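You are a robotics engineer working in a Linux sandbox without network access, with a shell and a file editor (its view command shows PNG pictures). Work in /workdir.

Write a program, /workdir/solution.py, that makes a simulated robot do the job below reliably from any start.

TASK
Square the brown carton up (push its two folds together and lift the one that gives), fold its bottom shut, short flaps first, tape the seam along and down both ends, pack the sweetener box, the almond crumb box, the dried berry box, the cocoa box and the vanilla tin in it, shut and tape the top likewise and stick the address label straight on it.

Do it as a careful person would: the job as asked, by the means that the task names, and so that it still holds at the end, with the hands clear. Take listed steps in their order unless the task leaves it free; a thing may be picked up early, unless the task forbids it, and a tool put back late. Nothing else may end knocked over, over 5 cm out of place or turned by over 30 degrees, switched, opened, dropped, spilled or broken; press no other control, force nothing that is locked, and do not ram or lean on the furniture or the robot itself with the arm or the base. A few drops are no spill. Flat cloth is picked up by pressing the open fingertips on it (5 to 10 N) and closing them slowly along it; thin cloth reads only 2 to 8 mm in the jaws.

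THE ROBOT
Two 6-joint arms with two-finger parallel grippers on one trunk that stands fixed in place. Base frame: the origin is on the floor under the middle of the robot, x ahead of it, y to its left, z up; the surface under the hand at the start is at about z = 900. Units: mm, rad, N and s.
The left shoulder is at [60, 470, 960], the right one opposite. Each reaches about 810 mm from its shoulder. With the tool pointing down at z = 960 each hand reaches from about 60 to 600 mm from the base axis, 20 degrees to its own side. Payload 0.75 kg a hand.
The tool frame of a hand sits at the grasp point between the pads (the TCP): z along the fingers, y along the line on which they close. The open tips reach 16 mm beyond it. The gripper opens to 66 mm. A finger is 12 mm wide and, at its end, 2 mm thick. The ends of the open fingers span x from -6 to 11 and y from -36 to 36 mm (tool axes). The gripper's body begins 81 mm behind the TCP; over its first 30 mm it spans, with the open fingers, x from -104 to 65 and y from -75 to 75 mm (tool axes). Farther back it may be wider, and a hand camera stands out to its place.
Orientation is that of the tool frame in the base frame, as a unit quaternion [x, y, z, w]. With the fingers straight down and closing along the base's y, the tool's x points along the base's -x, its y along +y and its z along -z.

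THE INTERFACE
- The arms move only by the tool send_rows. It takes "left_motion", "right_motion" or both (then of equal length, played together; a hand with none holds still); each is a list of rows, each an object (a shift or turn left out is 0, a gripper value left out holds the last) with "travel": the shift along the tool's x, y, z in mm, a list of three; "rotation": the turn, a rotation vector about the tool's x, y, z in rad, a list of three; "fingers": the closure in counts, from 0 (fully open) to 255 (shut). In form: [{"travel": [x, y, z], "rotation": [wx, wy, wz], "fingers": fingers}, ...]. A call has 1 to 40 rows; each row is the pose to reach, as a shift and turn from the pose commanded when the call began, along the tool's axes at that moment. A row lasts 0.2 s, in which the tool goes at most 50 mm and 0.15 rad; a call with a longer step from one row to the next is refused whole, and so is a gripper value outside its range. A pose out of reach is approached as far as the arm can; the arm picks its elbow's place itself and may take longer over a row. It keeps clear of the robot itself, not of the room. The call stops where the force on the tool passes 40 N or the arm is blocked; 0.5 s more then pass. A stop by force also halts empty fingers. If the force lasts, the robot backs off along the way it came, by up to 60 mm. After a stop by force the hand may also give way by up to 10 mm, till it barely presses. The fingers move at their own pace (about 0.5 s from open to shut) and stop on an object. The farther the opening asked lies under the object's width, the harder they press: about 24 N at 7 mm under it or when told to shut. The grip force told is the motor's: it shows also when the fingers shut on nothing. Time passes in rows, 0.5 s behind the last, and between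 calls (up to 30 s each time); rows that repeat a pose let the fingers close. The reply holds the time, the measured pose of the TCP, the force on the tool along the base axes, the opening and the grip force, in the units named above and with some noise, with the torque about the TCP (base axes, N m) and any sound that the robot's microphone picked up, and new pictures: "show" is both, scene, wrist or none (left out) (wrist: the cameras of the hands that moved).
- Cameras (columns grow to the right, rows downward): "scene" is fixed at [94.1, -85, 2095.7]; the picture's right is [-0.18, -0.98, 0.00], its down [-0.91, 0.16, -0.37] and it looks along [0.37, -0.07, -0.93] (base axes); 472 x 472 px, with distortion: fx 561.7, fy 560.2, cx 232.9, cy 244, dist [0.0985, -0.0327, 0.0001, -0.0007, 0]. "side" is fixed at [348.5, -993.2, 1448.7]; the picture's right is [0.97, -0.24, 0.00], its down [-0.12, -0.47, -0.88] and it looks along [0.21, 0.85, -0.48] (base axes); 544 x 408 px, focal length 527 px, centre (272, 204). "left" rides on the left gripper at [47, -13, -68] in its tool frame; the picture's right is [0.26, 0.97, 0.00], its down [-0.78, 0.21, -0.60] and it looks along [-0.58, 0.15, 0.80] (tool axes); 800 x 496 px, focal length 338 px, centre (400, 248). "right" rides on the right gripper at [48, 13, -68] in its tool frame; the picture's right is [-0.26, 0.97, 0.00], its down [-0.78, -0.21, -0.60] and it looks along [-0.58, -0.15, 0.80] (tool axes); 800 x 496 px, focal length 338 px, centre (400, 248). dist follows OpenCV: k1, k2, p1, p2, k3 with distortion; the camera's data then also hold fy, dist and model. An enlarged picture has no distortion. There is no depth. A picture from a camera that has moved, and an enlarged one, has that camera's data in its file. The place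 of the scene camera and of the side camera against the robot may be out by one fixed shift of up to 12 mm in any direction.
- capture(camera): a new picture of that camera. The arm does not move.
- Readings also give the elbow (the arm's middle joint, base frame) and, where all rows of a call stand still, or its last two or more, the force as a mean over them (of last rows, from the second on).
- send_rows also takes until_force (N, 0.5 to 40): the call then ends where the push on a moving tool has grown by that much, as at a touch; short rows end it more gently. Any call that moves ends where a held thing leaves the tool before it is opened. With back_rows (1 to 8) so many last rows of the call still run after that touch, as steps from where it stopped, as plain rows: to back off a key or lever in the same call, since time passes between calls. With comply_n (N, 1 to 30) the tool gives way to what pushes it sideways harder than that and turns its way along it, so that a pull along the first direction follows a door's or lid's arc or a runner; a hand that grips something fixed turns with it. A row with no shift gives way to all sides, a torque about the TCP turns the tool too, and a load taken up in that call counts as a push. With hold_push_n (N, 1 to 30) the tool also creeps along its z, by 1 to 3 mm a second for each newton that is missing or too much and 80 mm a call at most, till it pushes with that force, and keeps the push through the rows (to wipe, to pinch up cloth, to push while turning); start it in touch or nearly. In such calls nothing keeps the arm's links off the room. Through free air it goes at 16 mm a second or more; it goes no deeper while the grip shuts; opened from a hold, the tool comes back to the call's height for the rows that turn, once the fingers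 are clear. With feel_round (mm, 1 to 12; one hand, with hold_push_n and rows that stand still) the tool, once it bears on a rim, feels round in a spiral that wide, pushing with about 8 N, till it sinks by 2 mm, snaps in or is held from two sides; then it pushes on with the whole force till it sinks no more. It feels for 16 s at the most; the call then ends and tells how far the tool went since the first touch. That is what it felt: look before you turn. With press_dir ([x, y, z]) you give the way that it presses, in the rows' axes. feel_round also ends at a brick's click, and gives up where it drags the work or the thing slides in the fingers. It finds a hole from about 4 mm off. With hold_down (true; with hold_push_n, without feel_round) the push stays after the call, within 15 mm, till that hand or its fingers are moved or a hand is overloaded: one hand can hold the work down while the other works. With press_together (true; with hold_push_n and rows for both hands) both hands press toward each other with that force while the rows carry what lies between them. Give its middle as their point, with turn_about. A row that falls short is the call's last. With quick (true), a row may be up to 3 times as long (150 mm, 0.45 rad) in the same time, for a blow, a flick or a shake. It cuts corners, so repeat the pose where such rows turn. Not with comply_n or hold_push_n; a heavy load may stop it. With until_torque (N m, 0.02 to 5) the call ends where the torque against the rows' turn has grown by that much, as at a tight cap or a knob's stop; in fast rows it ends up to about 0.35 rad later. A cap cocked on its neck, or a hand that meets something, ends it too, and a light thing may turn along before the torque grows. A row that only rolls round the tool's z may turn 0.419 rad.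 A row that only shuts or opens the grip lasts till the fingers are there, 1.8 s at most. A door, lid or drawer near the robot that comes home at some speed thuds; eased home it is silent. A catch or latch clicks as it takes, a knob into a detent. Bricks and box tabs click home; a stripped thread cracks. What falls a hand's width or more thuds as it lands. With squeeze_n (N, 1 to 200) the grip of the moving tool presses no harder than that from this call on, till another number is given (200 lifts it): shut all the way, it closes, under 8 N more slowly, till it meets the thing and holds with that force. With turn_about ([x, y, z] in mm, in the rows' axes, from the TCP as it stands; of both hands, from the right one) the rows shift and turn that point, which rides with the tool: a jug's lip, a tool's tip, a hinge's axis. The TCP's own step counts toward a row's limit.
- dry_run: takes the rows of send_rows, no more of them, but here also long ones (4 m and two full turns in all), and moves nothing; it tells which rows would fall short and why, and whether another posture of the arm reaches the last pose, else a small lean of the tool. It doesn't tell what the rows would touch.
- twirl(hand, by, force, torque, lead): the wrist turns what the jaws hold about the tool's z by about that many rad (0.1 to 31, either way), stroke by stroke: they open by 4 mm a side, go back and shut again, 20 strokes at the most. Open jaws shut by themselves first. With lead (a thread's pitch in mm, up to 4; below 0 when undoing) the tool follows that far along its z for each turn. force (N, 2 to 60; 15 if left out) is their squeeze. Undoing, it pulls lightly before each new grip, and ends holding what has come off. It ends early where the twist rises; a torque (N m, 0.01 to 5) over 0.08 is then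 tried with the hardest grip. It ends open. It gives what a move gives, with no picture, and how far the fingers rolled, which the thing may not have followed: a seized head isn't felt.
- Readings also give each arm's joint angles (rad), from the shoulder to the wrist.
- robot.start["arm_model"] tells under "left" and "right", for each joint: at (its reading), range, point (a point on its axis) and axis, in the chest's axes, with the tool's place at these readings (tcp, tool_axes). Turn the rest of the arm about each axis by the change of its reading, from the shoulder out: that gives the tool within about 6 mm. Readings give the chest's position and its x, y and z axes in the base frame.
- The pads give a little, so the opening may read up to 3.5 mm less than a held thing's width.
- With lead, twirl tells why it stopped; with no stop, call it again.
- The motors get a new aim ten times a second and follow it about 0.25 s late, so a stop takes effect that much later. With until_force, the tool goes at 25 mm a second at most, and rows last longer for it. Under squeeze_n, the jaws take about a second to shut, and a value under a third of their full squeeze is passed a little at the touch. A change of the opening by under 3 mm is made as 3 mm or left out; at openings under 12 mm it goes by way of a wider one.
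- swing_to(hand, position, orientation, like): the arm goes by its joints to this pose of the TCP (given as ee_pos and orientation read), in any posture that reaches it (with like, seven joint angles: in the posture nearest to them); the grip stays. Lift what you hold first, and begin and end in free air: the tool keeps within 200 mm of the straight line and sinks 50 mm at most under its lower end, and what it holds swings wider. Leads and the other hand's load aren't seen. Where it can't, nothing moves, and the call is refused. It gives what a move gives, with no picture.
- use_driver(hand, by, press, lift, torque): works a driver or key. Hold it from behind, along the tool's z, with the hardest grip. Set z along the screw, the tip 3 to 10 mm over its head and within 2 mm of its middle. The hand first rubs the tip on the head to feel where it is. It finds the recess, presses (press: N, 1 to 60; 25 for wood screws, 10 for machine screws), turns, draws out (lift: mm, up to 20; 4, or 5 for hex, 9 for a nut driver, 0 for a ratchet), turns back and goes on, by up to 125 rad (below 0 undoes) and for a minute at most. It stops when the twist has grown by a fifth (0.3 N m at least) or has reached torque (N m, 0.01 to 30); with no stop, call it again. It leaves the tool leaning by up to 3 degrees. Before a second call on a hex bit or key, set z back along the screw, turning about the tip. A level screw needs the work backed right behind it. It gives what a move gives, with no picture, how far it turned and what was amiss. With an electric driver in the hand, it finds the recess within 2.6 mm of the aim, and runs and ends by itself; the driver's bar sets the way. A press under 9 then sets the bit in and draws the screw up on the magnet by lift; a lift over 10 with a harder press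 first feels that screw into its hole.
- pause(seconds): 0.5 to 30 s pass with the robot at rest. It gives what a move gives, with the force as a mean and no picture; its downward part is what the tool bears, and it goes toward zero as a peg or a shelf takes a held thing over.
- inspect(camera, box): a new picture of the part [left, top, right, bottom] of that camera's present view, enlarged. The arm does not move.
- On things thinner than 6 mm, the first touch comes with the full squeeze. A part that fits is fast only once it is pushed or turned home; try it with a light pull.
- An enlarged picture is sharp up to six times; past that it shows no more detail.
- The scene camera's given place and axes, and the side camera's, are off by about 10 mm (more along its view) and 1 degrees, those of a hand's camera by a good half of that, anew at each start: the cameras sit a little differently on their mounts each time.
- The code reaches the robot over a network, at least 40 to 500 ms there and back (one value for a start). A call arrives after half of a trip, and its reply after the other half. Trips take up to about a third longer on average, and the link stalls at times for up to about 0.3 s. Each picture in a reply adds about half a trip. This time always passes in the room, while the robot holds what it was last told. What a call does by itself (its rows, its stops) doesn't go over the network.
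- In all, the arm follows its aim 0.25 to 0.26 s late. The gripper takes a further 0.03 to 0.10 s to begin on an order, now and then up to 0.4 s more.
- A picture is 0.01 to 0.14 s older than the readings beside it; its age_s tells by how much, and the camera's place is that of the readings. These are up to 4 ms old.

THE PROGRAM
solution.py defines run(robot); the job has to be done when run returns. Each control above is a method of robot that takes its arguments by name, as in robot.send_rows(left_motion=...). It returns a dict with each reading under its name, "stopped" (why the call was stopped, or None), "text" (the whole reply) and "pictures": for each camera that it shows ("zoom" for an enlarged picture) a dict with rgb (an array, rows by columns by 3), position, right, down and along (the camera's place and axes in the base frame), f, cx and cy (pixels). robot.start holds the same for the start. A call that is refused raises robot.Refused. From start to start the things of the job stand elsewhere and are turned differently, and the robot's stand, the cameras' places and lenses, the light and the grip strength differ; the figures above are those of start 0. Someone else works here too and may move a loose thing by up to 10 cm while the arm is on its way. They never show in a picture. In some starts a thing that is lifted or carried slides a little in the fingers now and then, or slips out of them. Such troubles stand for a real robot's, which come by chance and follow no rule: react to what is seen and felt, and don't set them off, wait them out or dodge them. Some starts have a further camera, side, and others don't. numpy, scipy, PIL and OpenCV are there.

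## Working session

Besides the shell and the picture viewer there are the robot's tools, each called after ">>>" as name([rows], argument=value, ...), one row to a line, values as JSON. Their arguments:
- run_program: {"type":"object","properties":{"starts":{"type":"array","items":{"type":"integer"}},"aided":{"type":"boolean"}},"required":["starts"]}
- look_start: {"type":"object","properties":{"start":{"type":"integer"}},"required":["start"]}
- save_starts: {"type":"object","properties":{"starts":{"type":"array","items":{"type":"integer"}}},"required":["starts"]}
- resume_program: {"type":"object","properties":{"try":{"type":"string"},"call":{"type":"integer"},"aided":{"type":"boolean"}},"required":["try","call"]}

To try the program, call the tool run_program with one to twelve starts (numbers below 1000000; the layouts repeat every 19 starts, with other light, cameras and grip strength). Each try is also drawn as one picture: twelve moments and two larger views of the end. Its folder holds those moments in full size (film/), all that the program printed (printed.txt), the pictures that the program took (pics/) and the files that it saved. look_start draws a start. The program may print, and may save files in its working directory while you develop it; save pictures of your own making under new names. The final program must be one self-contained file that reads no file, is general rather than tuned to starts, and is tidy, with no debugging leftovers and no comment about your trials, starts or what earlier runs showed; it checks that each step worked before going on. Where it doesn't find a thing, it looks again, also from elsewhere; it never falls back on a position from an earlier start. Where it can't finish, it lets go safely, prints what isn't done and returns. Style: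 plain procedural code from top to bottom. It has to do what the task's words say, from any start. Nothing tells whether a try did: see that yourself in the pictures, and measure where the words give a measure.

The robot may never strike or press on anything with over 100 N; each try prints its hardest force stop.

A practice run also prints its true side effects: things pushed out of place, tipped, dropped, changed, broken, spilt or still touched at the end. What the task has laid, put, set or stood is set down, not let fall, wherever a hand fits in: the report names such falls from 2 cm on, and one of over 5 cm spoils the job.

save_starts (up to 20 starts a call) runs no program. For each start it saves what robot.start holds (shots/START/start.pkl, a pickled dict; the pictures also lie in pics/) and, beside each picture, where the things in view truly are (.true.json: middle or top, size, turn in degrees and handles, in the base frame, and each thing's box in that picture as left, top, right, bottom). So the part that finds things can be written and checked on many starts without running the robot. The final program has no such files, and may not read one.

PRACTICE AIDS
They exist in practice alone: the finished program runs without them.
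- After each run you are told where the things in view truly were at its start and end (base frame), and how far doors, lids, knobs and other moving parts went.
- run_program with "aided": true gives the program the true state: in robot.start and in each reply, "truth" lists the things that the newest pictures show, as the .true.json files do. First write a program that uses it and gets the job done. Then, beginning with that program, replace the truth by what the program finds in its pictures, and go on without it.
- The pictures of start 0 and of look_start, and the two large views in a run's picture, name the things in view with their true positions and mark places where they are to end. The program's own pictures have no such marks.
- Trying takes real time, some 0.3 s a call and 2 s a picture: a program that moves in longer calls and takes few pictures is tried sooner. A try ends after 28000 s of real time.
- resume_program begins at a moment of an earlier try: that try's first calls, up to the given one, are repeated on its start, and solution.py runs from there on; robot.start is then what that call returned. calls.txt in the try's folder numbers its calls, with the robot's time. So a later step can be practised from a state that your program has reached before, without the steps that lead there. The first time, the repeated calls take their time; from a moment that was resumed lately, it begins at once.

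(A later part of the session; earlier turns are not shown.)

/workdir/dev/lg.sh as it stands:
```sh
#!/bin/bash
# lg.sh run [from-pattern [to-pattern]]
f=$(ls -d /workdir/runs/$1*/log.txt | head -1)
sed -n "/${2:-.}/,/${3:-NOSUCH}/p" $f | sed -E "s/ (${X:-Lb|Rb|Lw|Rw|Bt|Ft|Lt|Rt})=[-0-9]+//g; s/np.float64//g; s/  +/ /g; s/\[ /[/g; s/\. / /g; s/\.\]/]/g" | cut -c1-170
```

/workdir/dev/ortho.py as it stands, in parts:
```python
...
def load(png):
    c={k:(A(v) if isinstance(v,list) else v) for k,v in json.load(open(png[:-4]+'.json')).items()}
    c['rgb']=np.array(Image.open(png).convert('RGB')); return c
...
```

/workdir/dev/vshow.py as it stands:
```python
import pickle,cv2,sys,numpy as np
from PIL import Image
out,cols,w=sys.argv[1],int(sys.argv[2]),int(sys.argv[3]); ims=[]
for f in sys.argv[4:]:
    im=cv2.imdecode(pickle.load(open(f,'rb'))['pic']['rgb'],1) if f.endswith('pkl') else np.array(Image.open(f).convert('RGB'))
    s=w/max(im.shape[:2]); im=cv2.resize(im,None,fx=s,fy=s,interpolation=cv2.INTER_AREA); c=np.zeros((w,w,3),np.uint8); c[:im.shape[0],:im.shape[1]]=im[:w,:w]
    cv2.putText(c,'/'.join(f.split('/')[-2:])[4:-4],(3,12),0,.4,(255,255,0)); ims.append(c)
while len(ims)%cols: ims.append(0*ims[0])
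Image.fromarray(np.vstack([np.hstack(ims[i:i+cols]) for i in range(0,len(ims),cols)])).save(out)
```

```bash
cd /workdir && ls -la --time-style=full-iso runs/086_start19 | head -40; cat runs/086_start19/log.txt 2>/dev/null | head -100; tail -3 runs/086_start19/calls.txt; cat runs/086_start19/printed.txt
```

```text
total 9396
drwxr-xr-x   4 agent agent   4096 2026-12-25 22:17:01.147240434 +0000 .
drwxr-xr-x 121 agent agent   4096 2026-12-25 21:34:28.991132788 +0000 ..
drwxr-xr-x   2 agent agent  12288 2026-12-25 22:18:35.883433329 +0000 .link
-rw-r--r--   1 agent agent  11843 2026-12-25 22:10:51.496557983 +0000 ck_edge.pkl
-rw-r--r--   1 agent agent  11895 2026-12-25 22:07:25.452667859 +0000 ck_guntop.pkl
-rw-r--r--   1 agent agent  11871 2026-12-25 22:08:13.578023741 +0000 ck_hovertop.pkl
-rw-r--r--   1 agent agent  11814 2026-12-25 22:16:41.912750720 +0000 ck_label.pkl
-rw-r--r--   1 agent agent  11809 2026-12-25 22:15:21.799782729 +0000 ck_taped2.pkl
-rw-r--r--   1 agent agent  11665 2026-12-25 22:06:04.760527684 +0000 ck_top.pkl
-rw-r--r--   1 agent agent  11655 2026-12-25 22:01:16.833067752 +0000 ck_topshort.pkl
-rw-r--r--   1 agent agent  11679 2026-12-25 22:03:12.348874846 +0000 ck_trapped.pkl
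-rw-r--r--   1 agent agent 298069 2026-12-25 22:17:01.271240439 +0000 laid.png
-rw-r--r--   1 agent agent  11065 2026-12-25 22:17:55.612209514 +0000 log.txt
drwxr-xr-x   2 agent agent   4096 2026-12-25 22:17:01.138776302 +0000 pics
-rw-r--r--   1 agent agent      0 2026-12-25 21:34:29.643132816 +0000 printed.txt
-rw-r--r--   1 agent agent  83490 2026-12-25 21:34:29.000114891 +0000 solution.py
-rw-r--r--   1 agent agent 446867 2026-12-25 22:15:06.467235597 +0000 top_taped_left.png
-rw-r--r--   1 agent agent 290695 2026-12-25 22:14:49.463234880 +0000 top_taped_side.png
-rw-r--r--   1 agent agent 387606 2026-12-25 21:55:23.391185697 +0000 v_596_carton.pkl
-rw-r--r--   1 agent agent 369498 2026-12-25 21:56:38.265621716 +0000 v_610_carton.pkl
-rw-r--r--   1 agent agent 372235 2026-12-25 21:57:49.091005024 +0000 v_624_carton.pkl
-rw-r--r--   1 agent agent 363283 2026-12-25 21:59:51.645790872 +0000 v_641_carton.pkl
-rw-r--r--   1 agent agent 363955 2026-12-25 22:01:18.149533624 +0000 v_654_carton.pkl
-rw-r--r--   1 agent agent 362011 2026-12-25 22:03:12.343205476 +0000 v_668_carton.pkl
-rw-r--r--   1 agent agent 362308 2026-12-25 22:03:13.805099187 +0000 v_669_carton.pkl
-rw-r--r--   1 agent agent 364942 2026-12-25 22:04:41.880898794 +0000 v_679_carton.pkl
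-rw-r--r--   1 agent agent 366254 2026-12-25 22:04:43.195209308 +0000 v_680_carton.pkl
-rw-r--r--   1 agent agent 364740 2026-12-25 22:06:04.758877163 +0000 v_690_carton.pkl
-rw-r--r--   1 agent agent 365000 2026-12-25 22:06:06.044082932 +0000 v_691_carton.pkl
-rw-r--r--   1 agent agent 376818 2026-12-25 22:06:07.192895864 +0000 v_692_gun.pkl
-rw-r--r--   1 agent agent 548817 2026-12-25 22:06:29.125792601 +0000 v_698_wrist.pkl
-rw-r--r--   1 agent agent 380203 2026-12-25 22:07:18.463999541 +0000 v_708_roller.pkl
-rw-r--r--   1 agent agent 388816 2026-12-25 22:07:25.451040308 +0000 v_710_roller.pkl
-rw-r--r--   1 agent agent 358618 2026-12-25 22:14:47.912162431 +0000 v_769_carton.pkl
-rw-r--r--   1 agent agent 358477 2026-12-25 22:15:23.258228652 +0000 v_774_carton.pkl
-rw-r--r--   1 agent agent 303449 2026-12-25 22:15:24.583759550 +0000 v_775_label.pkl
-rw-r--r--   1 agent agent 342909 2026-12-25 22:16:12.981526187 +0000 v_786_peeled.pkl
-rw-r--r--   1 agent agent 434385 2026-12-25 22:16:15.080087738 +0000 v_787_wrist.pkl
-rw-r--r--   1 agent agent 347530 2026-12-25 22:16:43.868195239 +0000 v_794_labelover.pkl
    carton [ 465.3 -306.8] psi 30.0
    596  C[ 529 -270  950] y-60 t90 Bb=90 Bt=-32 Bw=93 Lt=-2 Rb=90 Rw=87
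605 bent r [ 411. -112. 1039.] lag [-0.6  1.5 10.4] rot 1.6 F [0 1 2] w 2.4
    605  C[ 491 -132  952] y-52 t91 Bb=90 Bt=-32 Bw=93 Fb=90 Ft=-43 Lb=90 Lt=46 Lw=87
    608 free C[ 492 -134  950] y-53 t90 Bt=-32 Bw=93 Fb=90 Ft=-43 Lb=90 Lt=24 Lw=87
    carton [ 433.3 -178.2] psi 37.0
    610  C[ 492 -134  950] y-53 t90 Bt=-32 Bw=93
619 bent r [ 493. -216. 1034.] lag [-0.6  3.3  5.4] rot 0.9 F [0 1 1] w 2.4
    619  C[ 490 -130  957] y-52 t91 Bt=-32 Bw=93 Fb=90 Ft=-43 Lt=24 Rb=90 Rt=46 Rw=87
    622 free C[ 491 -134  950] y-53 t90 Bt=-32 Bw=93 Fb=90 Ft=-43 Lt=24 Rb=90 Rt=23 Rw=87
    carton [ 432.3 -178.2] psi 37.0
    624  C[ 491 -134  950] y-53 t90 Bt=-32 Bw=93 Rt=23
    630 ready C[ 491 -134  950] y-53 t90 Bt=-32 Ft=-43 Lb=90 Lt=24 Lw=87 Rb=90 Rt=23 Rw=87
    631 80 C[ 491 -134  950] y-53 t90 Bt=-32 Ft=-43 Lb=90 Lt=68 Lw=87 Rb=90 Rt=73 Rw=87
632 in l [ 410. -117.  991.] lag [-2.6  0.1  0.2] rot 0.4 F [ 1 -3  7] w 0.0
    633 130 C[ 492 -134  950] y-53 t90 Fb=90 Ft=-43 Lb=90 Lt=103 Lw=87 Rb=90 Rt=113 Rw=87
635 squeezed r [ 511. -247.  971.] lag [-3.3  9.2  9.2] rot 1.5 F [-2  1  4] w 66.0
    635  C[ 492 -134  950] y-53 t90 Fb=90 Ft=-43 Lb=90 Lt=105 Lw=87 Rb=90 Rt=127 Rw=87
    637 free C[ 492 -134  950] y-53 t90 Bb=90 Bw=93 Fb=90 Ft=-43 Lb=90 Lt=105 Lw=87 Rt=76
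    carton [ 433.3 -178.2] psi 37.0
    641  C[ 492 -134  950] y-53 t90 Bt=-32 Bw=93
    648 130 C[ 492 -133  950] y-53 t90 Bb=90 Bt=-32 Bw=93 Fb=90 Ft=-43 Lb=90 Lt=114 Lw=87
650 squeezed r [391. -79. 968.] lag [ 7.7 -2.8  6.4] rot 0.9 F [ 0 -3  3] w 66.0
    650  C[ 492 -132  950] y-53 t90 Bb=90 Bt=-32 Bw=93 Fb=90 Ft=-43 Lb=90 Lt=130 Lw=87
    652 free C[ 492 -132  950] y-53 t90 Bt=-32 Bw=93 Fb=90 Ft=-43 Lb=90 Lt=78 Lw=87 Rt=76
CKPT topshort 653 t 1200.7
    carton [ 433.3 -176.2] psi 37.0
    654  C[ 492 -132  950] y-53 t90 Bt=-32 Bw=93
    wedge r in carton [-31.7   1.5  73.7] lag [1.6 2.3 5.2] F [0 0 6]
     l in carton [101.1  73.1 132.9] lag [-0.  -0.2  0. ] F [0 5 2]
    660  C[ 492 -132  950] y-53 t90 Bb=90 Bt=-33 Bw=93 Fb=90 Ft=-43 Lb=90 Lt=112 Rt=100
    bent l in carton [  1.9  70.7 120.3] lag [-21.4   0.7   6.5] F [-1 -1  2]
662  l [ 393. -116. 1020.] lag [-17.3 -12.6   6.5] rot 2.6 F [ 0 -2  2] w 2.4
    662  C[ 493 -129  950] y-53 t90 Bb=90 Bt=-34 Bw=93 Ft=70 Lb=90 Lt=113 Lw=87 Rt=101
    665 free C[ 493 -131  950] y-53 t90 Bb=90 Bt=-33 Bw=93 Ft=35 Lt=88 Lw=87 Rt=91 Rw=87
    carton [ 434.3 -175.2] psi 37.0
    668  C[ 493 -131  950] y-53 t90 Bt=-33 Bw=93
CKPT trapped 668 t 1237.2
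    carton [ 434.3 -175.2] psi 37.0
    669  C[ 493 -131  950] y-53 t90 Bt=-33 Bw=93
    broken r in carton [-46.2  62.2 154.3] lag [4.  1.6 4.8] F [-12   0  -2]
     l in carton [72.1 62.2 74.1] lag [-4.6  2.1 -6.9] F [  5 -13  -1]
    673  C[ 491 -131  950] y-52 t90 Bt=32 Bw=93 Fb=90 Ft=35 Lb=90 Lt=88 Lw=87 Rt=90
    shut r in carton [-18.6  62.8 102.4] lag [1.4 2.1 4. ] F [ 2  0 13]
     l in carton [73.7 60.3 75.8] lag [-4.3  1.7 -5.2] F [ 0  0 -1]
    674  C[ 490 -130  950] y-51 t90 Bb=90 Bt=90 Bw=93 Fb=90 Ft=35 Lb=90 Lt=90 Lw=87
    676 gable C[ 489 -131  950] y-51 t90 Bt=52 Bw=93 Fb=90 Ft=35 Lb=90 Lt=88 Lw=87 Rt=89
    carton [ 431.9 -177.3] psi 39.0
    679  C[ 489 -131  950] y-51 t90 Bt=52 Bw=93
    carton [ 431.9 -177.3] psi 39.0
    680  C[ 489 -131  950] y-51 t90 Bt=52 Bw=93
    broken l in carton [ 62.3  58.8 153.5] lag [ 3.7 -0.5 -1.3] F [  0 -11   3]
     r in carton [-82.5  61.9  82.6] lag [-0.   1.9  1.6] F [-6  0  0]
    684  C[ 492 -130  950] y-52 t90 Bb=90 Bt=52 Bw=93 Fb=90 Ft=35 Lb=90 Lt=88 Lw=87 Rt=89
    shut l in carton [ 12.3  58.9 109.4] lag [-0.  -1.1 11. ] F [-1 -6 18]
     r in carton [-81.4  64.3  86.1] lag [4.1 2.2 5.1] F [0 0 2]
    685  C[ 495 -127  950] y-51 t90 Bb=90 Bt=52 Bw=93 Fb=90 Ft=90 Lb=90 Lt=90 Lw=87 Rt=90
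    687 gable C[ 495 -127  950] y-51 t90 Bb=90 Bt=52 Bw=93 Fb=90 Ft=52 Lb=90 Lt=89 Lw=87 Rt=89
    carton [ 437.9 -173.3] psi 39.0
    690  C[ 495 -127  950] y-51 t90 Bt=52 Bw=93
CKPT top 690 t 1300.9
    carton [ 437.9 -173.3] psi 39.0
    691  C[ 495 -127  950] y-51 t90 Bt=52 Bw=93
703 gun r [ 481. -586.  917.] lag [ 2.1 -1.7  1.8] rot 0.6 F [0 0 0] w 22.0
     red tape gun [518.0, -559.0, 930.0] -1.0 1 [[425.0, -575.0, 930.0]]
704 lifted r [ 477. -588. 1066.] lag [-2.3 -5.2  2.7] rot 1.1 F [ 1  0 -8] w 21.6
     red tape gun [513.0, -566.0, 1073.0] 0.0 5 [[420.0, -583.0, 1082.0]]
   held [-1.4  1.9 -6.2] [-0.5  2.3  1.7]
   held [ 3.3 -0.2 -7.9] [0.3 2.2 1.2]
CKPT guntop 710 t 1333.1
    seam l in carton [  1.3  72.1 109.4] lag [ 2.3  0.8 -0.2] F [-1 -1 25]
    716  C[ 495 -127  950] y-51 t90 Bb=90 Bt=90 Bw=93 Fb=90 Ft=90 Lb=90 Lt=90 Lw=87
CKPT hovertop 716 t 1347.3
   717 [-134, 59, 44, [0, 0], 0, [0, 0, 0], [0, 0, 0]] lag [ 1. -1. -2.] true [  -8. -137.   52.] yaw -0 lean 44 moved [3. 1.] 1 w 21.6
  HEARD 718 rip
   718 [-120, 59, 44, [4, 0], 0, [0, 0, 0], [1, -1, -2]] lag [-2. -5. -2.] true [ -10. -124.   55.] yaw 1 lean 44 moved [3. 1.] 1 w 22.0
  HEARD 719 rip
   719 [-120, 65, 44, [4, 0], 0, [0, -4, 0], [1, -1, -2]] lag [-3. -1.  5.] true [  -8. -124.   68.] yaw -0 lean 44 moved [3. 1.] 1 w 22.0
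  HEARD 720 rip
   720 [-120, 79, 44, [4, 0], 0, [0, -4, 0], [1, -1, -2]] lag [-3. -0.  5.] true [  -6. -123.   82.] yaw -1 lean 44 moved [3. 1.] 1 w 22.0
   721 [-120, 89, 44, [4, 0], 0, [0, -3, 0], [1, -1, -2]] lag [-3. -0.  5.] true [  -6. -123.   93.] yaw -1 lean 45 moved [3. 1.] 1 w 22.0
   722 [-120, 97, 44, [4, 0], 0, [0, -3, 0], [1, -1, -2]] lag [-3. -0.  2.] true [  -9. -122.   98.] yaw -0 lean 45 moved [3. 1.] 1 w 22.0
  HEARD 723 rip
   723 [-120, 104, 44, [4, 0], 0, [0, -3, 0], [1, -1, -2]] lag [-4. 12. 11.] true [ -10. -110.  113.] yaw 1 lean 46 moved [3. 1.] 1 w 22.0
   724 [-78, 127, 32, [0, 0], 0, [0, -3, -1], [1, -1, -2]] lag [-0. -0.  2.] true [-10. -86. 121.] yaw 1 lean 30 moved [3. 1.] 1 w 22.0
   725 [-76, 113, 30, [0, -4], 0, [0, -3, -1], [0, 0, 2]] lag [ 1. -1. 11.] true [ -5. -86. 113.] yaw -1 lean 28 moved [3. 1.] 1 w 22.0
  HEARD 726 rip, rip
   726 [-50, 113, 18, [0, -5], 0, [0, -3, 8], [0, 0, 2]] lag [-4. -3. -0.] true [ -7. -63. 112.] yaw -1 lean 16 moved [3. 1.] 1 w 22.0
  HEARD 727 rip
   727 [-22, 113, 6, [0, -6], 0, [0, -3, 5], [0, 0, 2]] lag [-5. -6. -0.] true [ -6. -33. 112.] yaw -1 lean 5 moved [3. 1.] 1 w 22.0
  HEARD 728 rip
   728 [6, 113, 0, [0, -6], 0, [0, -3, 2], [0, 0, 2]] lag [-5. -4.  1.] true [ -4.  -1. 112.] yaw -2 lean 0 moved [3. 1.] 1 w 22.0
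    729 let go C[ 495 -127  950] y-51 t90 Bt=90 Bw=93 Fb=90 Ft=90 Lb=90 Lt=90 Lw=87 Rt=90
    far flap l in carton [55.8 58.4 99.2] lag [-0.8  0.4 -0.3] F [ 1 -3 24]
    733  C[ 495 -127  950] y-51 t90 Bb=90 Bt=90 Fb=90 Ft=90 Lb=90 Lt=90 Lw=87 Rt=90
  HEARD 734 rip
   734 [34, 113, -6, [0, -6], 0, [0, -3, 1], [0, 0, 2]] lag [-7. -3.  1.] true [ -3.  27. 111.] yaw -1 lean -6 moved [3. 1.] 1 w 22.0
  HEARD 735 rip
   735 [62, 113, -10, [0, -6], 0, [0, -3, 0], [0, 0, 2]] lag [-5. -4.  1.] true [ -1.  56. 111.] yaw -2 lean -9 moved [3. 1.] 1 w 22.0
  HEARD 736 riptail: cannot open 'runs/086_start19/calls.txt' for reading: No such file or directory
```

```bash
cd /workdir && tail -n +100 runs/086_start19/log.txt | sed -E "s/ (Lb|Rb|Lw|Rw|Bw|Bb|Fb)=[-0-9]+//g; s/np.float64//g; s/  +/ /g" | cut -c1-200; ls -la --time-style=full-iso runs/086_start19 | tail -8; ls runs/086_start19/pics | tail -5;  python3 dev/vshow.py pics/m.png 3 520 runs/086_start19/top_taped_left.png runs/086_start19/top_taped_side.png runs/086_start19/v_786_peeled.pkl runs/086_start19/v_787_wrist.pkl runs/086_start19/v_794_labelover.pkl runs/086_start19/laid.png
```

```text
 HEARD 736 rip
 736 [88, 113, -14, [0, -6], 0, [0, -3, -1], [0, 0, 2]] lag [-6. -5. 1.] true [ -1. 83. 112.] yaw -2 lean -13 moved [3. 1.] 1 w 22.0
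 737 [90, 113, -14, [0, -6], 0, [0, -3, -2], [0, 0, 2]] lag [-5. -5. 2.] true [ 1. 87. 112.] yaw -2 lean -12 moved [3. 1.] 1 w 22.0
 HEARD 738 rip
 738 [99, 113, -14, [0, -6], 0, [0, -3, -2], [0, 0, 2]] lag [-5. -7. 2.] true [ 1. 93. 112.] yaw -2 lean -13 moved [3. 1.] 1 w 22.0
 739 [108, 113, -14, [0, -6], 0, [0, -3, -2], [0, 0, 2]] lag [-6. -6. 2.] true [ -0. 103. 112.] yaw -2 lean -13 moved [3. 1.] 1 w 22.0
 740 [117, 113, -14, [0, -6], 0, [0, -3, -2], [0, 0, 2]] lag [-10. -1. -5.] true [ -1. 116. 105.] yaw -2 lean -13 moved [3. 1.] 1 w 22.0
CKPT edge 740 t 1386.6
 741 [132, 105, -35, [0, 0], 0, [0, -7, -2], [0, 0, 2]] lag [-4. 1. 10.] true [ 1. 129. 113.] yaw -1 lean -34 moved [3. 1.] 1 w 22.0
 742 [138, 97, -84, [0, 0], 0, [0, -7, -2], [-4, 1, 8]] lag [-2. 0. 10.] true [ 1. 138. 98.] yaw -1 lean -82 moved [3. 1.] 1 w 22.0
 743 [136, 90, -84, [0, 0], 2, [0, -7, -2], [-2, 0, 10]] lag [ 0. -0. 6.] true [ 3. 136. 84.] yaw 1 lean -83 moved [3. 1.] 1 w 22.0
 HEARD 744 rip
 744 [120, 90, -84, [-4, 0], 2, [0, -7, -2], [0, 0, 6]] lag [-2. -3. 9.] true [ 3. 116. 99.] yaw 1 lean -85 moved [3. 1.] 1 w 22.0
 745 [120, 89, -84, [-5, 0], 2, [0, -7, -2], [0, 0, 6]] lag [-3. -5. 12.] true [ 2. 115. 102.] yaw 1 lean -85 moved [3. 1.] 1 w 22.0
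 746 [120, 74, -84, [-5, 0], 2, [0, -11, -2], [0, 0, 6]] lag [-1. -0. 21.] true [ 1. 114. 103.] yaw 1 lean -89 moved [3. 1.] 1 w 22.0
 747 [120, 58, -84, [-5, 0], 2, [0, -11, -2], [0, 0, 6]] lag [-1. 0. 30.] true [ 2. 115. 101.] yaw 1 lean -90 moved [3. 1.] 1 w 22.0
 748 [120, 44, -84, [-5, 0], 2, [0, -11, -2], [0, 0, 6]] lag [ 0. 1. 33.] true [ -1. 115. 101.] yaw 0 lean -95 moved [3. 1.] 1 w 22.8
 749 [120, 44, -84, [-6, 0], 6, [0, -10, -2], [0, 0, 6]] lag [-2. 0. 26.] true [ -0. 115. 100.] yaw 3 lean -97 moved [3. 1.] 1 w 23.2
 750 [120, 58, -84, [-6, 0], 6, [0, -9, -2], [0, 0, 6]] lag [-3. -2. 18.] true [ -2. 113. 101.] yaw 2 lean -95 moved [3. 1.] 1 w 22.8
 751 [120, 74, -84, [-6, 0], 6, [0, -11, -2], [0, 0, 6]] lag [-3. -3. 17.] true [ -2. 113. 102.] yaw 2 lean -90 moved [3. 1.] 1 w 22.0
 752 [120, 89, -84, [-6, 0], 6, [0, -13, -2], [0, 0, 6]] lag [ -3. -21. 11.] true [ -1. 93. 110.] yaw -1 lean -89 moved [3. 1.] 1 w 22.0
 753 [120, 89, -84, [-6, 0], -2, [0, -20, -2], [0, 0, 6]] lag [ -4. -18. 15.] true [-13. 89. 114.] yaw -9 lean -88 moved [3. 1.] 1 w 21.6
 754 [120, 74, -84, [-6, 0], -2, [0, -28, -2], [0, 0, 6]] lag [ -3. -16. 23.] true [-13. 83. 110.] yaw -8 lean -91 moved [3. 1.] 1 w 22.0
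 HEARD 755 rip
 755 [120, 58, -84, [-6, 0], -2, [0, -35, -2], [0, 0, 6]] lag [ -2. -17. 28.] true [-13. 75. 108.] yaw -8 lean -95 moved [3. 1.] 1 w 22.4
 756 [120, 44, -84, [-6, 0], -2, [0, -42, -2], [0, 0, 6]] lag [ -0. -18. 33.] true [-14. 66. 110.] yaw -9 lean -99 moved [3. 1.] 1 w 23.6
Taping was broken off: the tape gun is caught
 heard 14 {-1: 3, 1: 1} False
 HEARD 757 rip
 HEARD 758 snap
 759 taped C[ 495 -127 950] y-51 t90 Bt=90 Ft=90 Lt=90 Rt=90
765 gun down r [ 478. -583. 916.] lag [-0.3 0.8 -0.8] rot 1.5 F [ 0 -1 2] w 21.6
 red tape gun [515.0, -555.0, 929.0] 2.0 0 [[422.0, -575.0, 929.0]]
 left red tape gun [515.0, -555.0, 929.0] 1.0 0 [[422.0, -575.0, 929.0]]
 carton [ 437.9 -173.3] psi 39.0
 769 C[ 495 -127 950] y-51 t90
CKPT taped2 773 t 1464.9
 carton [ 437.9 -173.3] psi 39.0
 774 C[ 495 -127 950] y-51 t90
785 peeled l [ 432. 204. 1051.] lag [ 1.8 1.7 -3.1] rot 0.9 F [ 0 1 -5] w 0.0
 address label [464.0, 200.0, 1022.0] -93.0 36 
 over address label [423.0, -157.0, 1054.0] -143.0 33 
CKPT label 793 t 1490.1
796 laid l [ 404. -137. 1010.] lag [3.3 0.3 4.6] rot 0.6 F [ 1 -3 3] w 0.0
 address label [427.0, -166.0, 1008.0] -141.0 2 
 out address label [426.0, -165.0, 1000.0] -141.0 0 
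-rw-r--r--   1 agent agent 388816 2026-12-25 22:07:25.451040308 +0000 v_710_roller.pkl
-rw-r--r--   1 agent agent 358618 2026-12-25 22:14:47.912162431 +0000 v_769_carton.pkl
-rw-r--r--   1 agent agent 358477 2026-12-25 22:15:23.258228652 +0000 v_774_carton.pkl
-rw-r--r--   1 agent agent 303449 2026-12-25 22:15:24.583759550 +0000 v_775_label.pkl
-rw-r--r--   1 agent agent 342909 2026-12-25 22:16:12.981526187 +0000 v_786_peeled.pkl
-rw-r--r--   1 agent agent 434385 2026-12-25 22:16:15.080087738 +0000 v_787_wrist.pkl
-rw-r--r--   1 agent agent 347530 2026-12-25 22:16:43.868195239 +0000 v_794_labelover.pkl
-rw-r--r--   1 agent agent 437314 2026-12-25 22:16:46.043071405 +0000 v_795_wrist.pkl
860_zoom.png
861_left.json
861_left.png
863_zoom.json
863_zoom.png
```

View /workdir/pics/m.png

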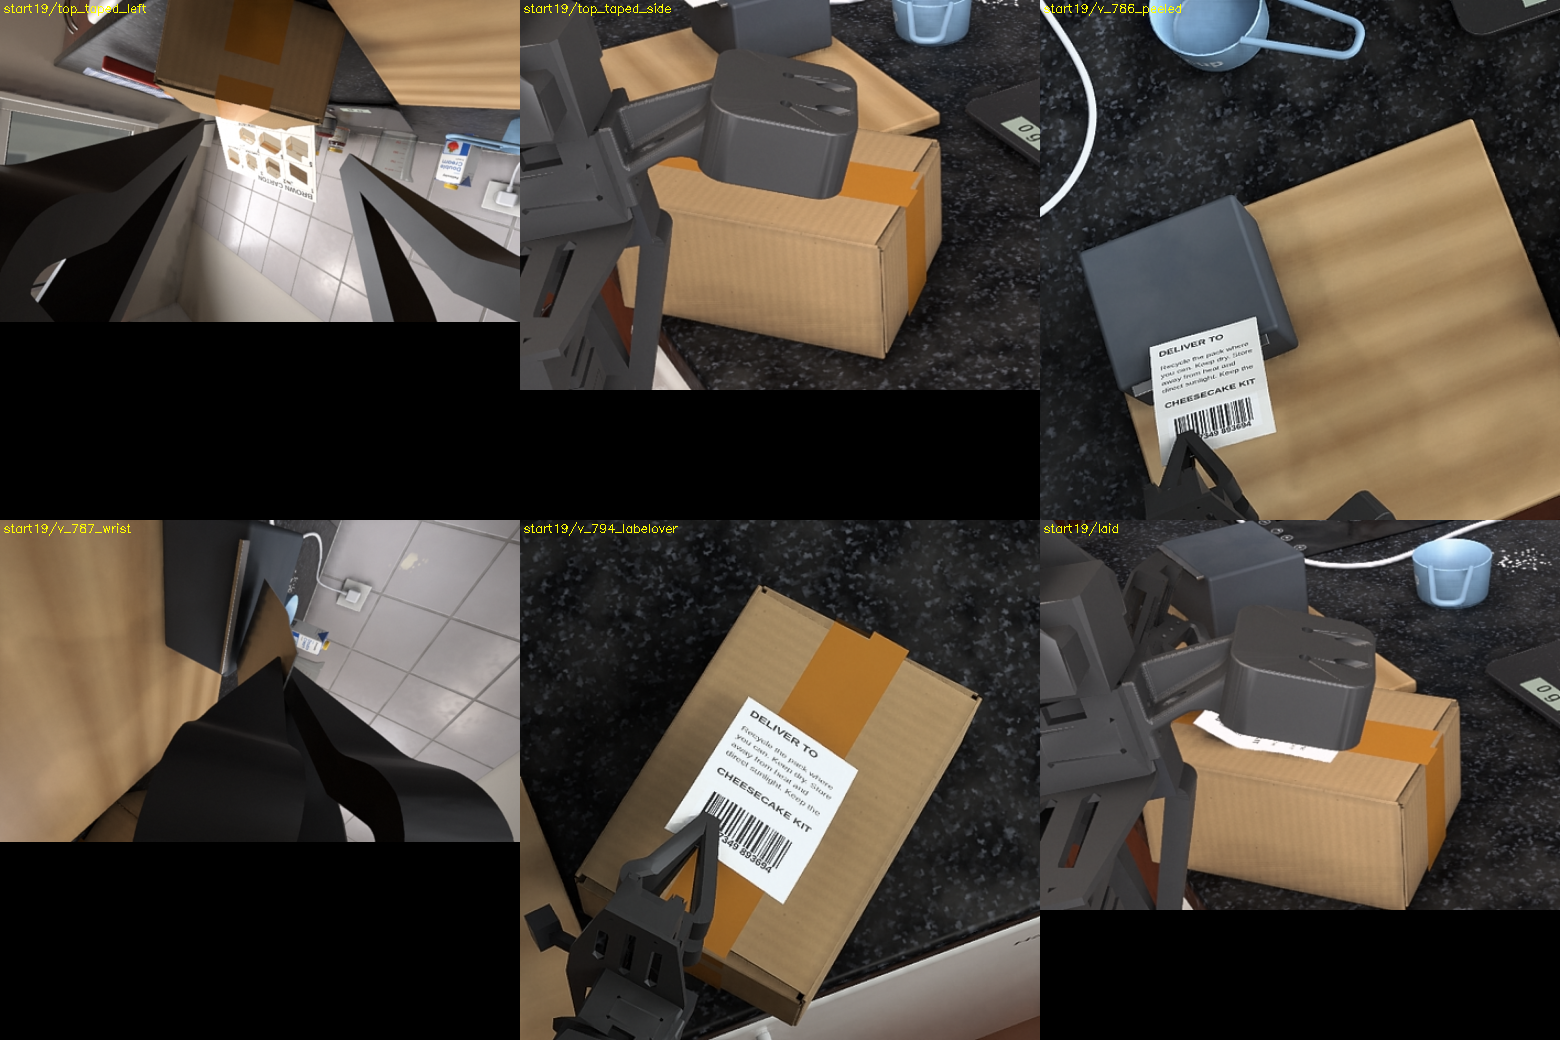

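```bash
cd /workdir && ls -la --time-style=full-iso runs/086_start19/pics | tail -4; ls -la --time-style=full-iso runs/086_start19/log.txt; tail -12 runs/085_start19/printed.txt; cat runs/085_start19/calls.txt | head -3; python3 - <<'E'
import pickle
for k in ('edge','label'):
    st=pickle.load(open(f'/workdir/runs/086_start19/ck_{k}.pkl','rb')); print(k,st['calls'],st['truth'].get('address label'))
E
```

```text
-rw-r--r-- 1 agent agent    198 1970-01-01 00:00:00.000000000 +0000 861_left.json
-rw-r--r-- 1 agent agent 434181 1970-01-01 00:00:00.000000000 +0000 861_left.png
-rw-r--r-- 1 agent agent    196 1970-01-01 00:00:00.000000000 +0000 863_zoom.json
-rw-r--r-- 1 agent agent 303465 1970-01-01 00:00:00.000000000 +0000 863_zoom.png
-rw-r--r-- 1 agent agent 11065 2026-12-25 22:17:55.612209514 +0000 runs/086_start19/log.txt
1 4.0 s send_rows
2 4.1 s capture
3 4.2 s inspect
edge 740 {'name': 'address label', 'centre': [572.0, 202.0, 989.0], 'size': [76.0, 114.0, 0.0], 'yaw': -90.0, 'tilt': 0, 'foot_top_z': [988.0, 990.0]}
label 793 {'name': 'address label', 'centre': [423.0, -157.0, 1054.0], 'size': [76.0, 114.0, 0.0], 'yaw': -143.0, 'tilt': 33, 'foot_top_z': [1024.0, 1085.0]}
```

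```bash
cd /workdir && for r in 080_start19 080_start25; do echo == $r; dev/lg.sh $r 'CKPT edge' 'heard' | sed -E 's/ moved.*//' | head -48; done
```

```text
== 080_start19
CKPT edge 221 t 464.1
 222 [132, 175, -35, [0, 0], 0, [0, -7, -1], [-2, -2, -6]] lag [-4 3 2] true [9 133 183] yaw 2 lean -33
 223 [138, 167, -84, [0, 0], 0, [0, -7, -1], [-4, 3, 0]] lag [-2 1 1] true [3 135 166] yaw 2 lean -81
 224 [136, 160, -84, [0, 0], 2, [0, -7, -1], [-2, 1, 1]] lag [1 1 -3] true [2 136 153] yaw 4 lean -82
 HEARD 225 rip
 225 [120, 160, -84, [-4, 0], 2, [0, -7, -1], [1, 1, -3]] lag [-1 1 -9] true [4 122 160] yaw 2 lean -84
 226 [120, 159, -84, [-5, 0], 2, [0, -7, -1], [1, 1, -3]] lag [-2 1 -9] true [4 122 160] yaw 2 lean -84
 227 [120, 144, -84, [-5, 0], 2, [0, -7, -1], [1, 1, -3]] lag [-1 1 -2] true [5 122 153] yaw 2 lean -84
 HEARD 228 rip
 228 [120, 128, -84, [-5, 0], 2, [0, -7, -1], [1, 1, -3]] lag [-1 1 4] true [6 123 142] yaw 2 lean -84
 HEARD 229 rip
 229 [120, 114, -84, [-5, 0], 2, [0, -8, -1], [1, 1, -3]] lag [1 1 4] true [10 122 130] yaw 2 lean -85
CKPT cut 229 t 477.1
 230 [120, 116, -60, [-3, 0], 0, [0, -8, -1], [1, 1, -3]] lag [-2 6 -5] true [6 121 123] yaw 0 lean -62
 231 [120, 116, -42, [-3, 0], 0, [0, -8, -1], [1, 1, -3]] lag [-4 8 -6] true [4 122 119] yaw -0 lean -43
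 HEARD 232 snap
 232 [120, 116, -36, [-3, 0], 0, [0, -8, -1], [1, 1, -3]] lag [-6 7 -5] true [3 124 119] yaw -2 lean -37
 heard 14 {-1: 2, 1: 3} True
== 080_start25
CKPT edge 247 t 559.3
 248 [132, 175, -35, [0, 0], 0, [0, -4, -4], [-3, 0, -6]] lag [-4 1 -1] true [18 131 188] yaw -6 lean -34
 249 [138, 167, -84, [0, 0], 0, [0, -4, -4], [-4, 1, -1]] lag [-0 -0 -3] true [5 148 175] yaw -2 lean -82
 250 [136, 160, -84, [0, 0], 2, [0, -4, -4], [0, 0, -3]] lag [1 2 -7] true [6 152 167] yaw 1 lean -83
 251 [120, 160, -84, [-4, 0], 2, [0, -4, -4], [1, 2, -7]] lag [1 -10 -6] true [9 119 177] yaw 0 lean -85
 252 [136, 150, -84, [0, 0], 2, [0, -4, -4], [1, 2, -7]] lag [-0 -1 -1] true [6 146 169] yaw 2 lean -83
 253 [120, 150, -84, [-4, 0], 2, [0, -4, -4], [0, -1, -1]] lag [1 -11 -6] true [11 121 161] yaw 0 lean -85
 254 [136, 140, -84, [0, 0], 2, [0, -4, -4], [0, -1, -1]] lag [-0 -1 -0] true [8 150 151] yaw 1 lean -83
 255 [120, 140, -84, [-4, 0], 2, [0, -4, -4], [0, -1, 0]] lag [1 -11 -7] true [13 121 149] yaw 0 lean -85
 256 [136, 130, -84, [0, 0], 2, [0, -4, -4], [0, -1, 0]] lag [0 -1 1] true [10 149 141] yaw 2 lean -83
 257 [120, 130, -84, [-4, 0], 2, [0, -4, -4], [0, -1, 1]] lag [1 -10 -7] true [15 124 136] yaw 1 lean -84
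 258 [120, 129, -84, [-5, 0], 2, [0, -4, -4], [0, -1, 1]] lag [1 -12 -5] true [14 121 140] yaw 0 lean -85
 259 [120, 114, -84, [-5, 0], 2, [0, -11, -4], [0, -1, 1]] lag [1 -7 -4] true [17 122 123] yaw 2 lean -85
 260 [120, 98, -84, [-5, 0], 2, [0, -15, -4], [0, -1, 1]] lag [1 -4 -4] true [17 122 105] yaw 2 lean -84
 261 [120, 84, -84, [-5, 0], 2, [0, -17, -4], [0, -1, 1]] lag [2 -2 1] true [19 123 96] yaw 3 lean -84
 262 [120, 84, -84, [-6, 0], 6, [0, -18, -4], [0, -1, 1]] lag [-1 -3 -7] true [24 123 88] yaw 7 lean -84
 263 [120, 98, -84, [-6, 0], 6, [0, -19, -4], [0, -1, 1]] lag [0 -2 -7] true [24 123 101] yaw 7 lean -84
 264 [120, 114, -84, [-6, 0], 6, [0, -19, -4], [0, -1, 1]] lag [1 -2 -9] true [24 123 114] yaw 7 lean -83
 265 [120, 129, -84, [-6, 0], 6, [0, -19, -4], [0, -1, 1]] lag [1 -1 -9] true [22 123 129] yaw 6 lean -83
 HEARD 266 rip
 266 [120, 129, -84, [-6, 0], -2, [0, -19, -4], [0, -1, 1]] lag [-1 0 -0] true [9 120 138] yaw -2 lean -83
 HEARD 267 rip
 267 [120, 114, -84, [-6, 0], -2, [0, -18, -4], [0, -1, 1]] lag [-2 -1 1] true [8 121 124] yaw -2 lean -83
 268 [120, 98, -84, [-6, 0], -2, [0, -18, -4], [0, -1, 1]] lag [-2 -2 0] true [8 120 108] yaw -2 lean -83
 269 [120, 84, -84, [-6, 0], -2, [0, -18, -4], [0, -1, 1]] lag [0 -2 2] true [11 120 96] yaw -2 lean -83
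 270 [120, 84, -84, [-6, 0], 2, [0, -18, -4], [0, -1, 1]] lag [-1 -3 -7] true [26 121 87] yaw 2 lean -84
 271 [120, 98, -84, [-6, 0], 2, [0, -19, -4], [0, -1, 1]] lag [-1 -1 -7] true [23 121 101] yaw 2 lean -84
 272 [120, 114, -84, [-6, 0], 2, [0, -19, -4], [0, -1, 1]] lag [-1 -2 -9] true [24 121 114] yaw 2 lean -83
 273 [120, 129, -84, [-6, 0], 2, [0, -19, -4], [0, -1, 1]] lag [0 -1 -8] true [24 122 130] yaw 2 lean -83
 274 [120, 129, -84, [-6, 0], 10, [0, -19, -4], [0, -1, 1]] lag [0 -3 -6] true [21 124 132] yaw 11 lean -83
 275 [120, 114, -84, [-6, 0], 10, [0, -21, -4], [0, -1, 1]] lag [0 -3 1] true [22 124 125] yaw 12 lean -83
 276 [120, 98, -84, [-6, 0], 10, [0, -21, -4], [0, -1, 1]] lag [0 -3 1] true [22 124 108] yaw 12 lean -83
 277 [120, 84, -84, [-6, 0], 10, [0, -22, -4], [0, -1, 1]] lag [2 -2 1] true [25 123 93] yaw 12 lean -83
CKPT cut 277 t 602.8
 278 [120, 86, -60, [-3, 0], 0, [0, -23, -4], [0, -1, 1]] lag [-0 6 -6] true [21 121 88] yaw -0 lean -59
 279 [120, 86, -42, [-3, 0], 0, [0, -23, -4], [0, -1, 1]] lag [-2 15 -3] true [11 128 90] yaw -5 lean -40
 280 [120, 86, -36, [-3, 0], 0, [0, -23, -4], [0, -1, 1]] lag [-2 14 -0] true [14 136 92] yaw -6 lean -34
 281 [120, 86, -30, [-3, 0], 0, [0, -23, -4], [0, -1, 1]] lag [1 15 3] true [19 142 96] yaw -7 lean -29
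 282 [120, 86, -24, [-3, 0], 0, [0, -23, -4], [0, -1, 1]] lag [2 24 8] true [8 152 100] yaw -1 lean -22
 283 [120, 86, -18, [-3, 0], 0, [0, -23, -4], [0, -1, 1]] lag [3 14 12] true [17 160 103] yaw -6 lean -17
 heard 15 {-1: 2, 1: 2} False
```

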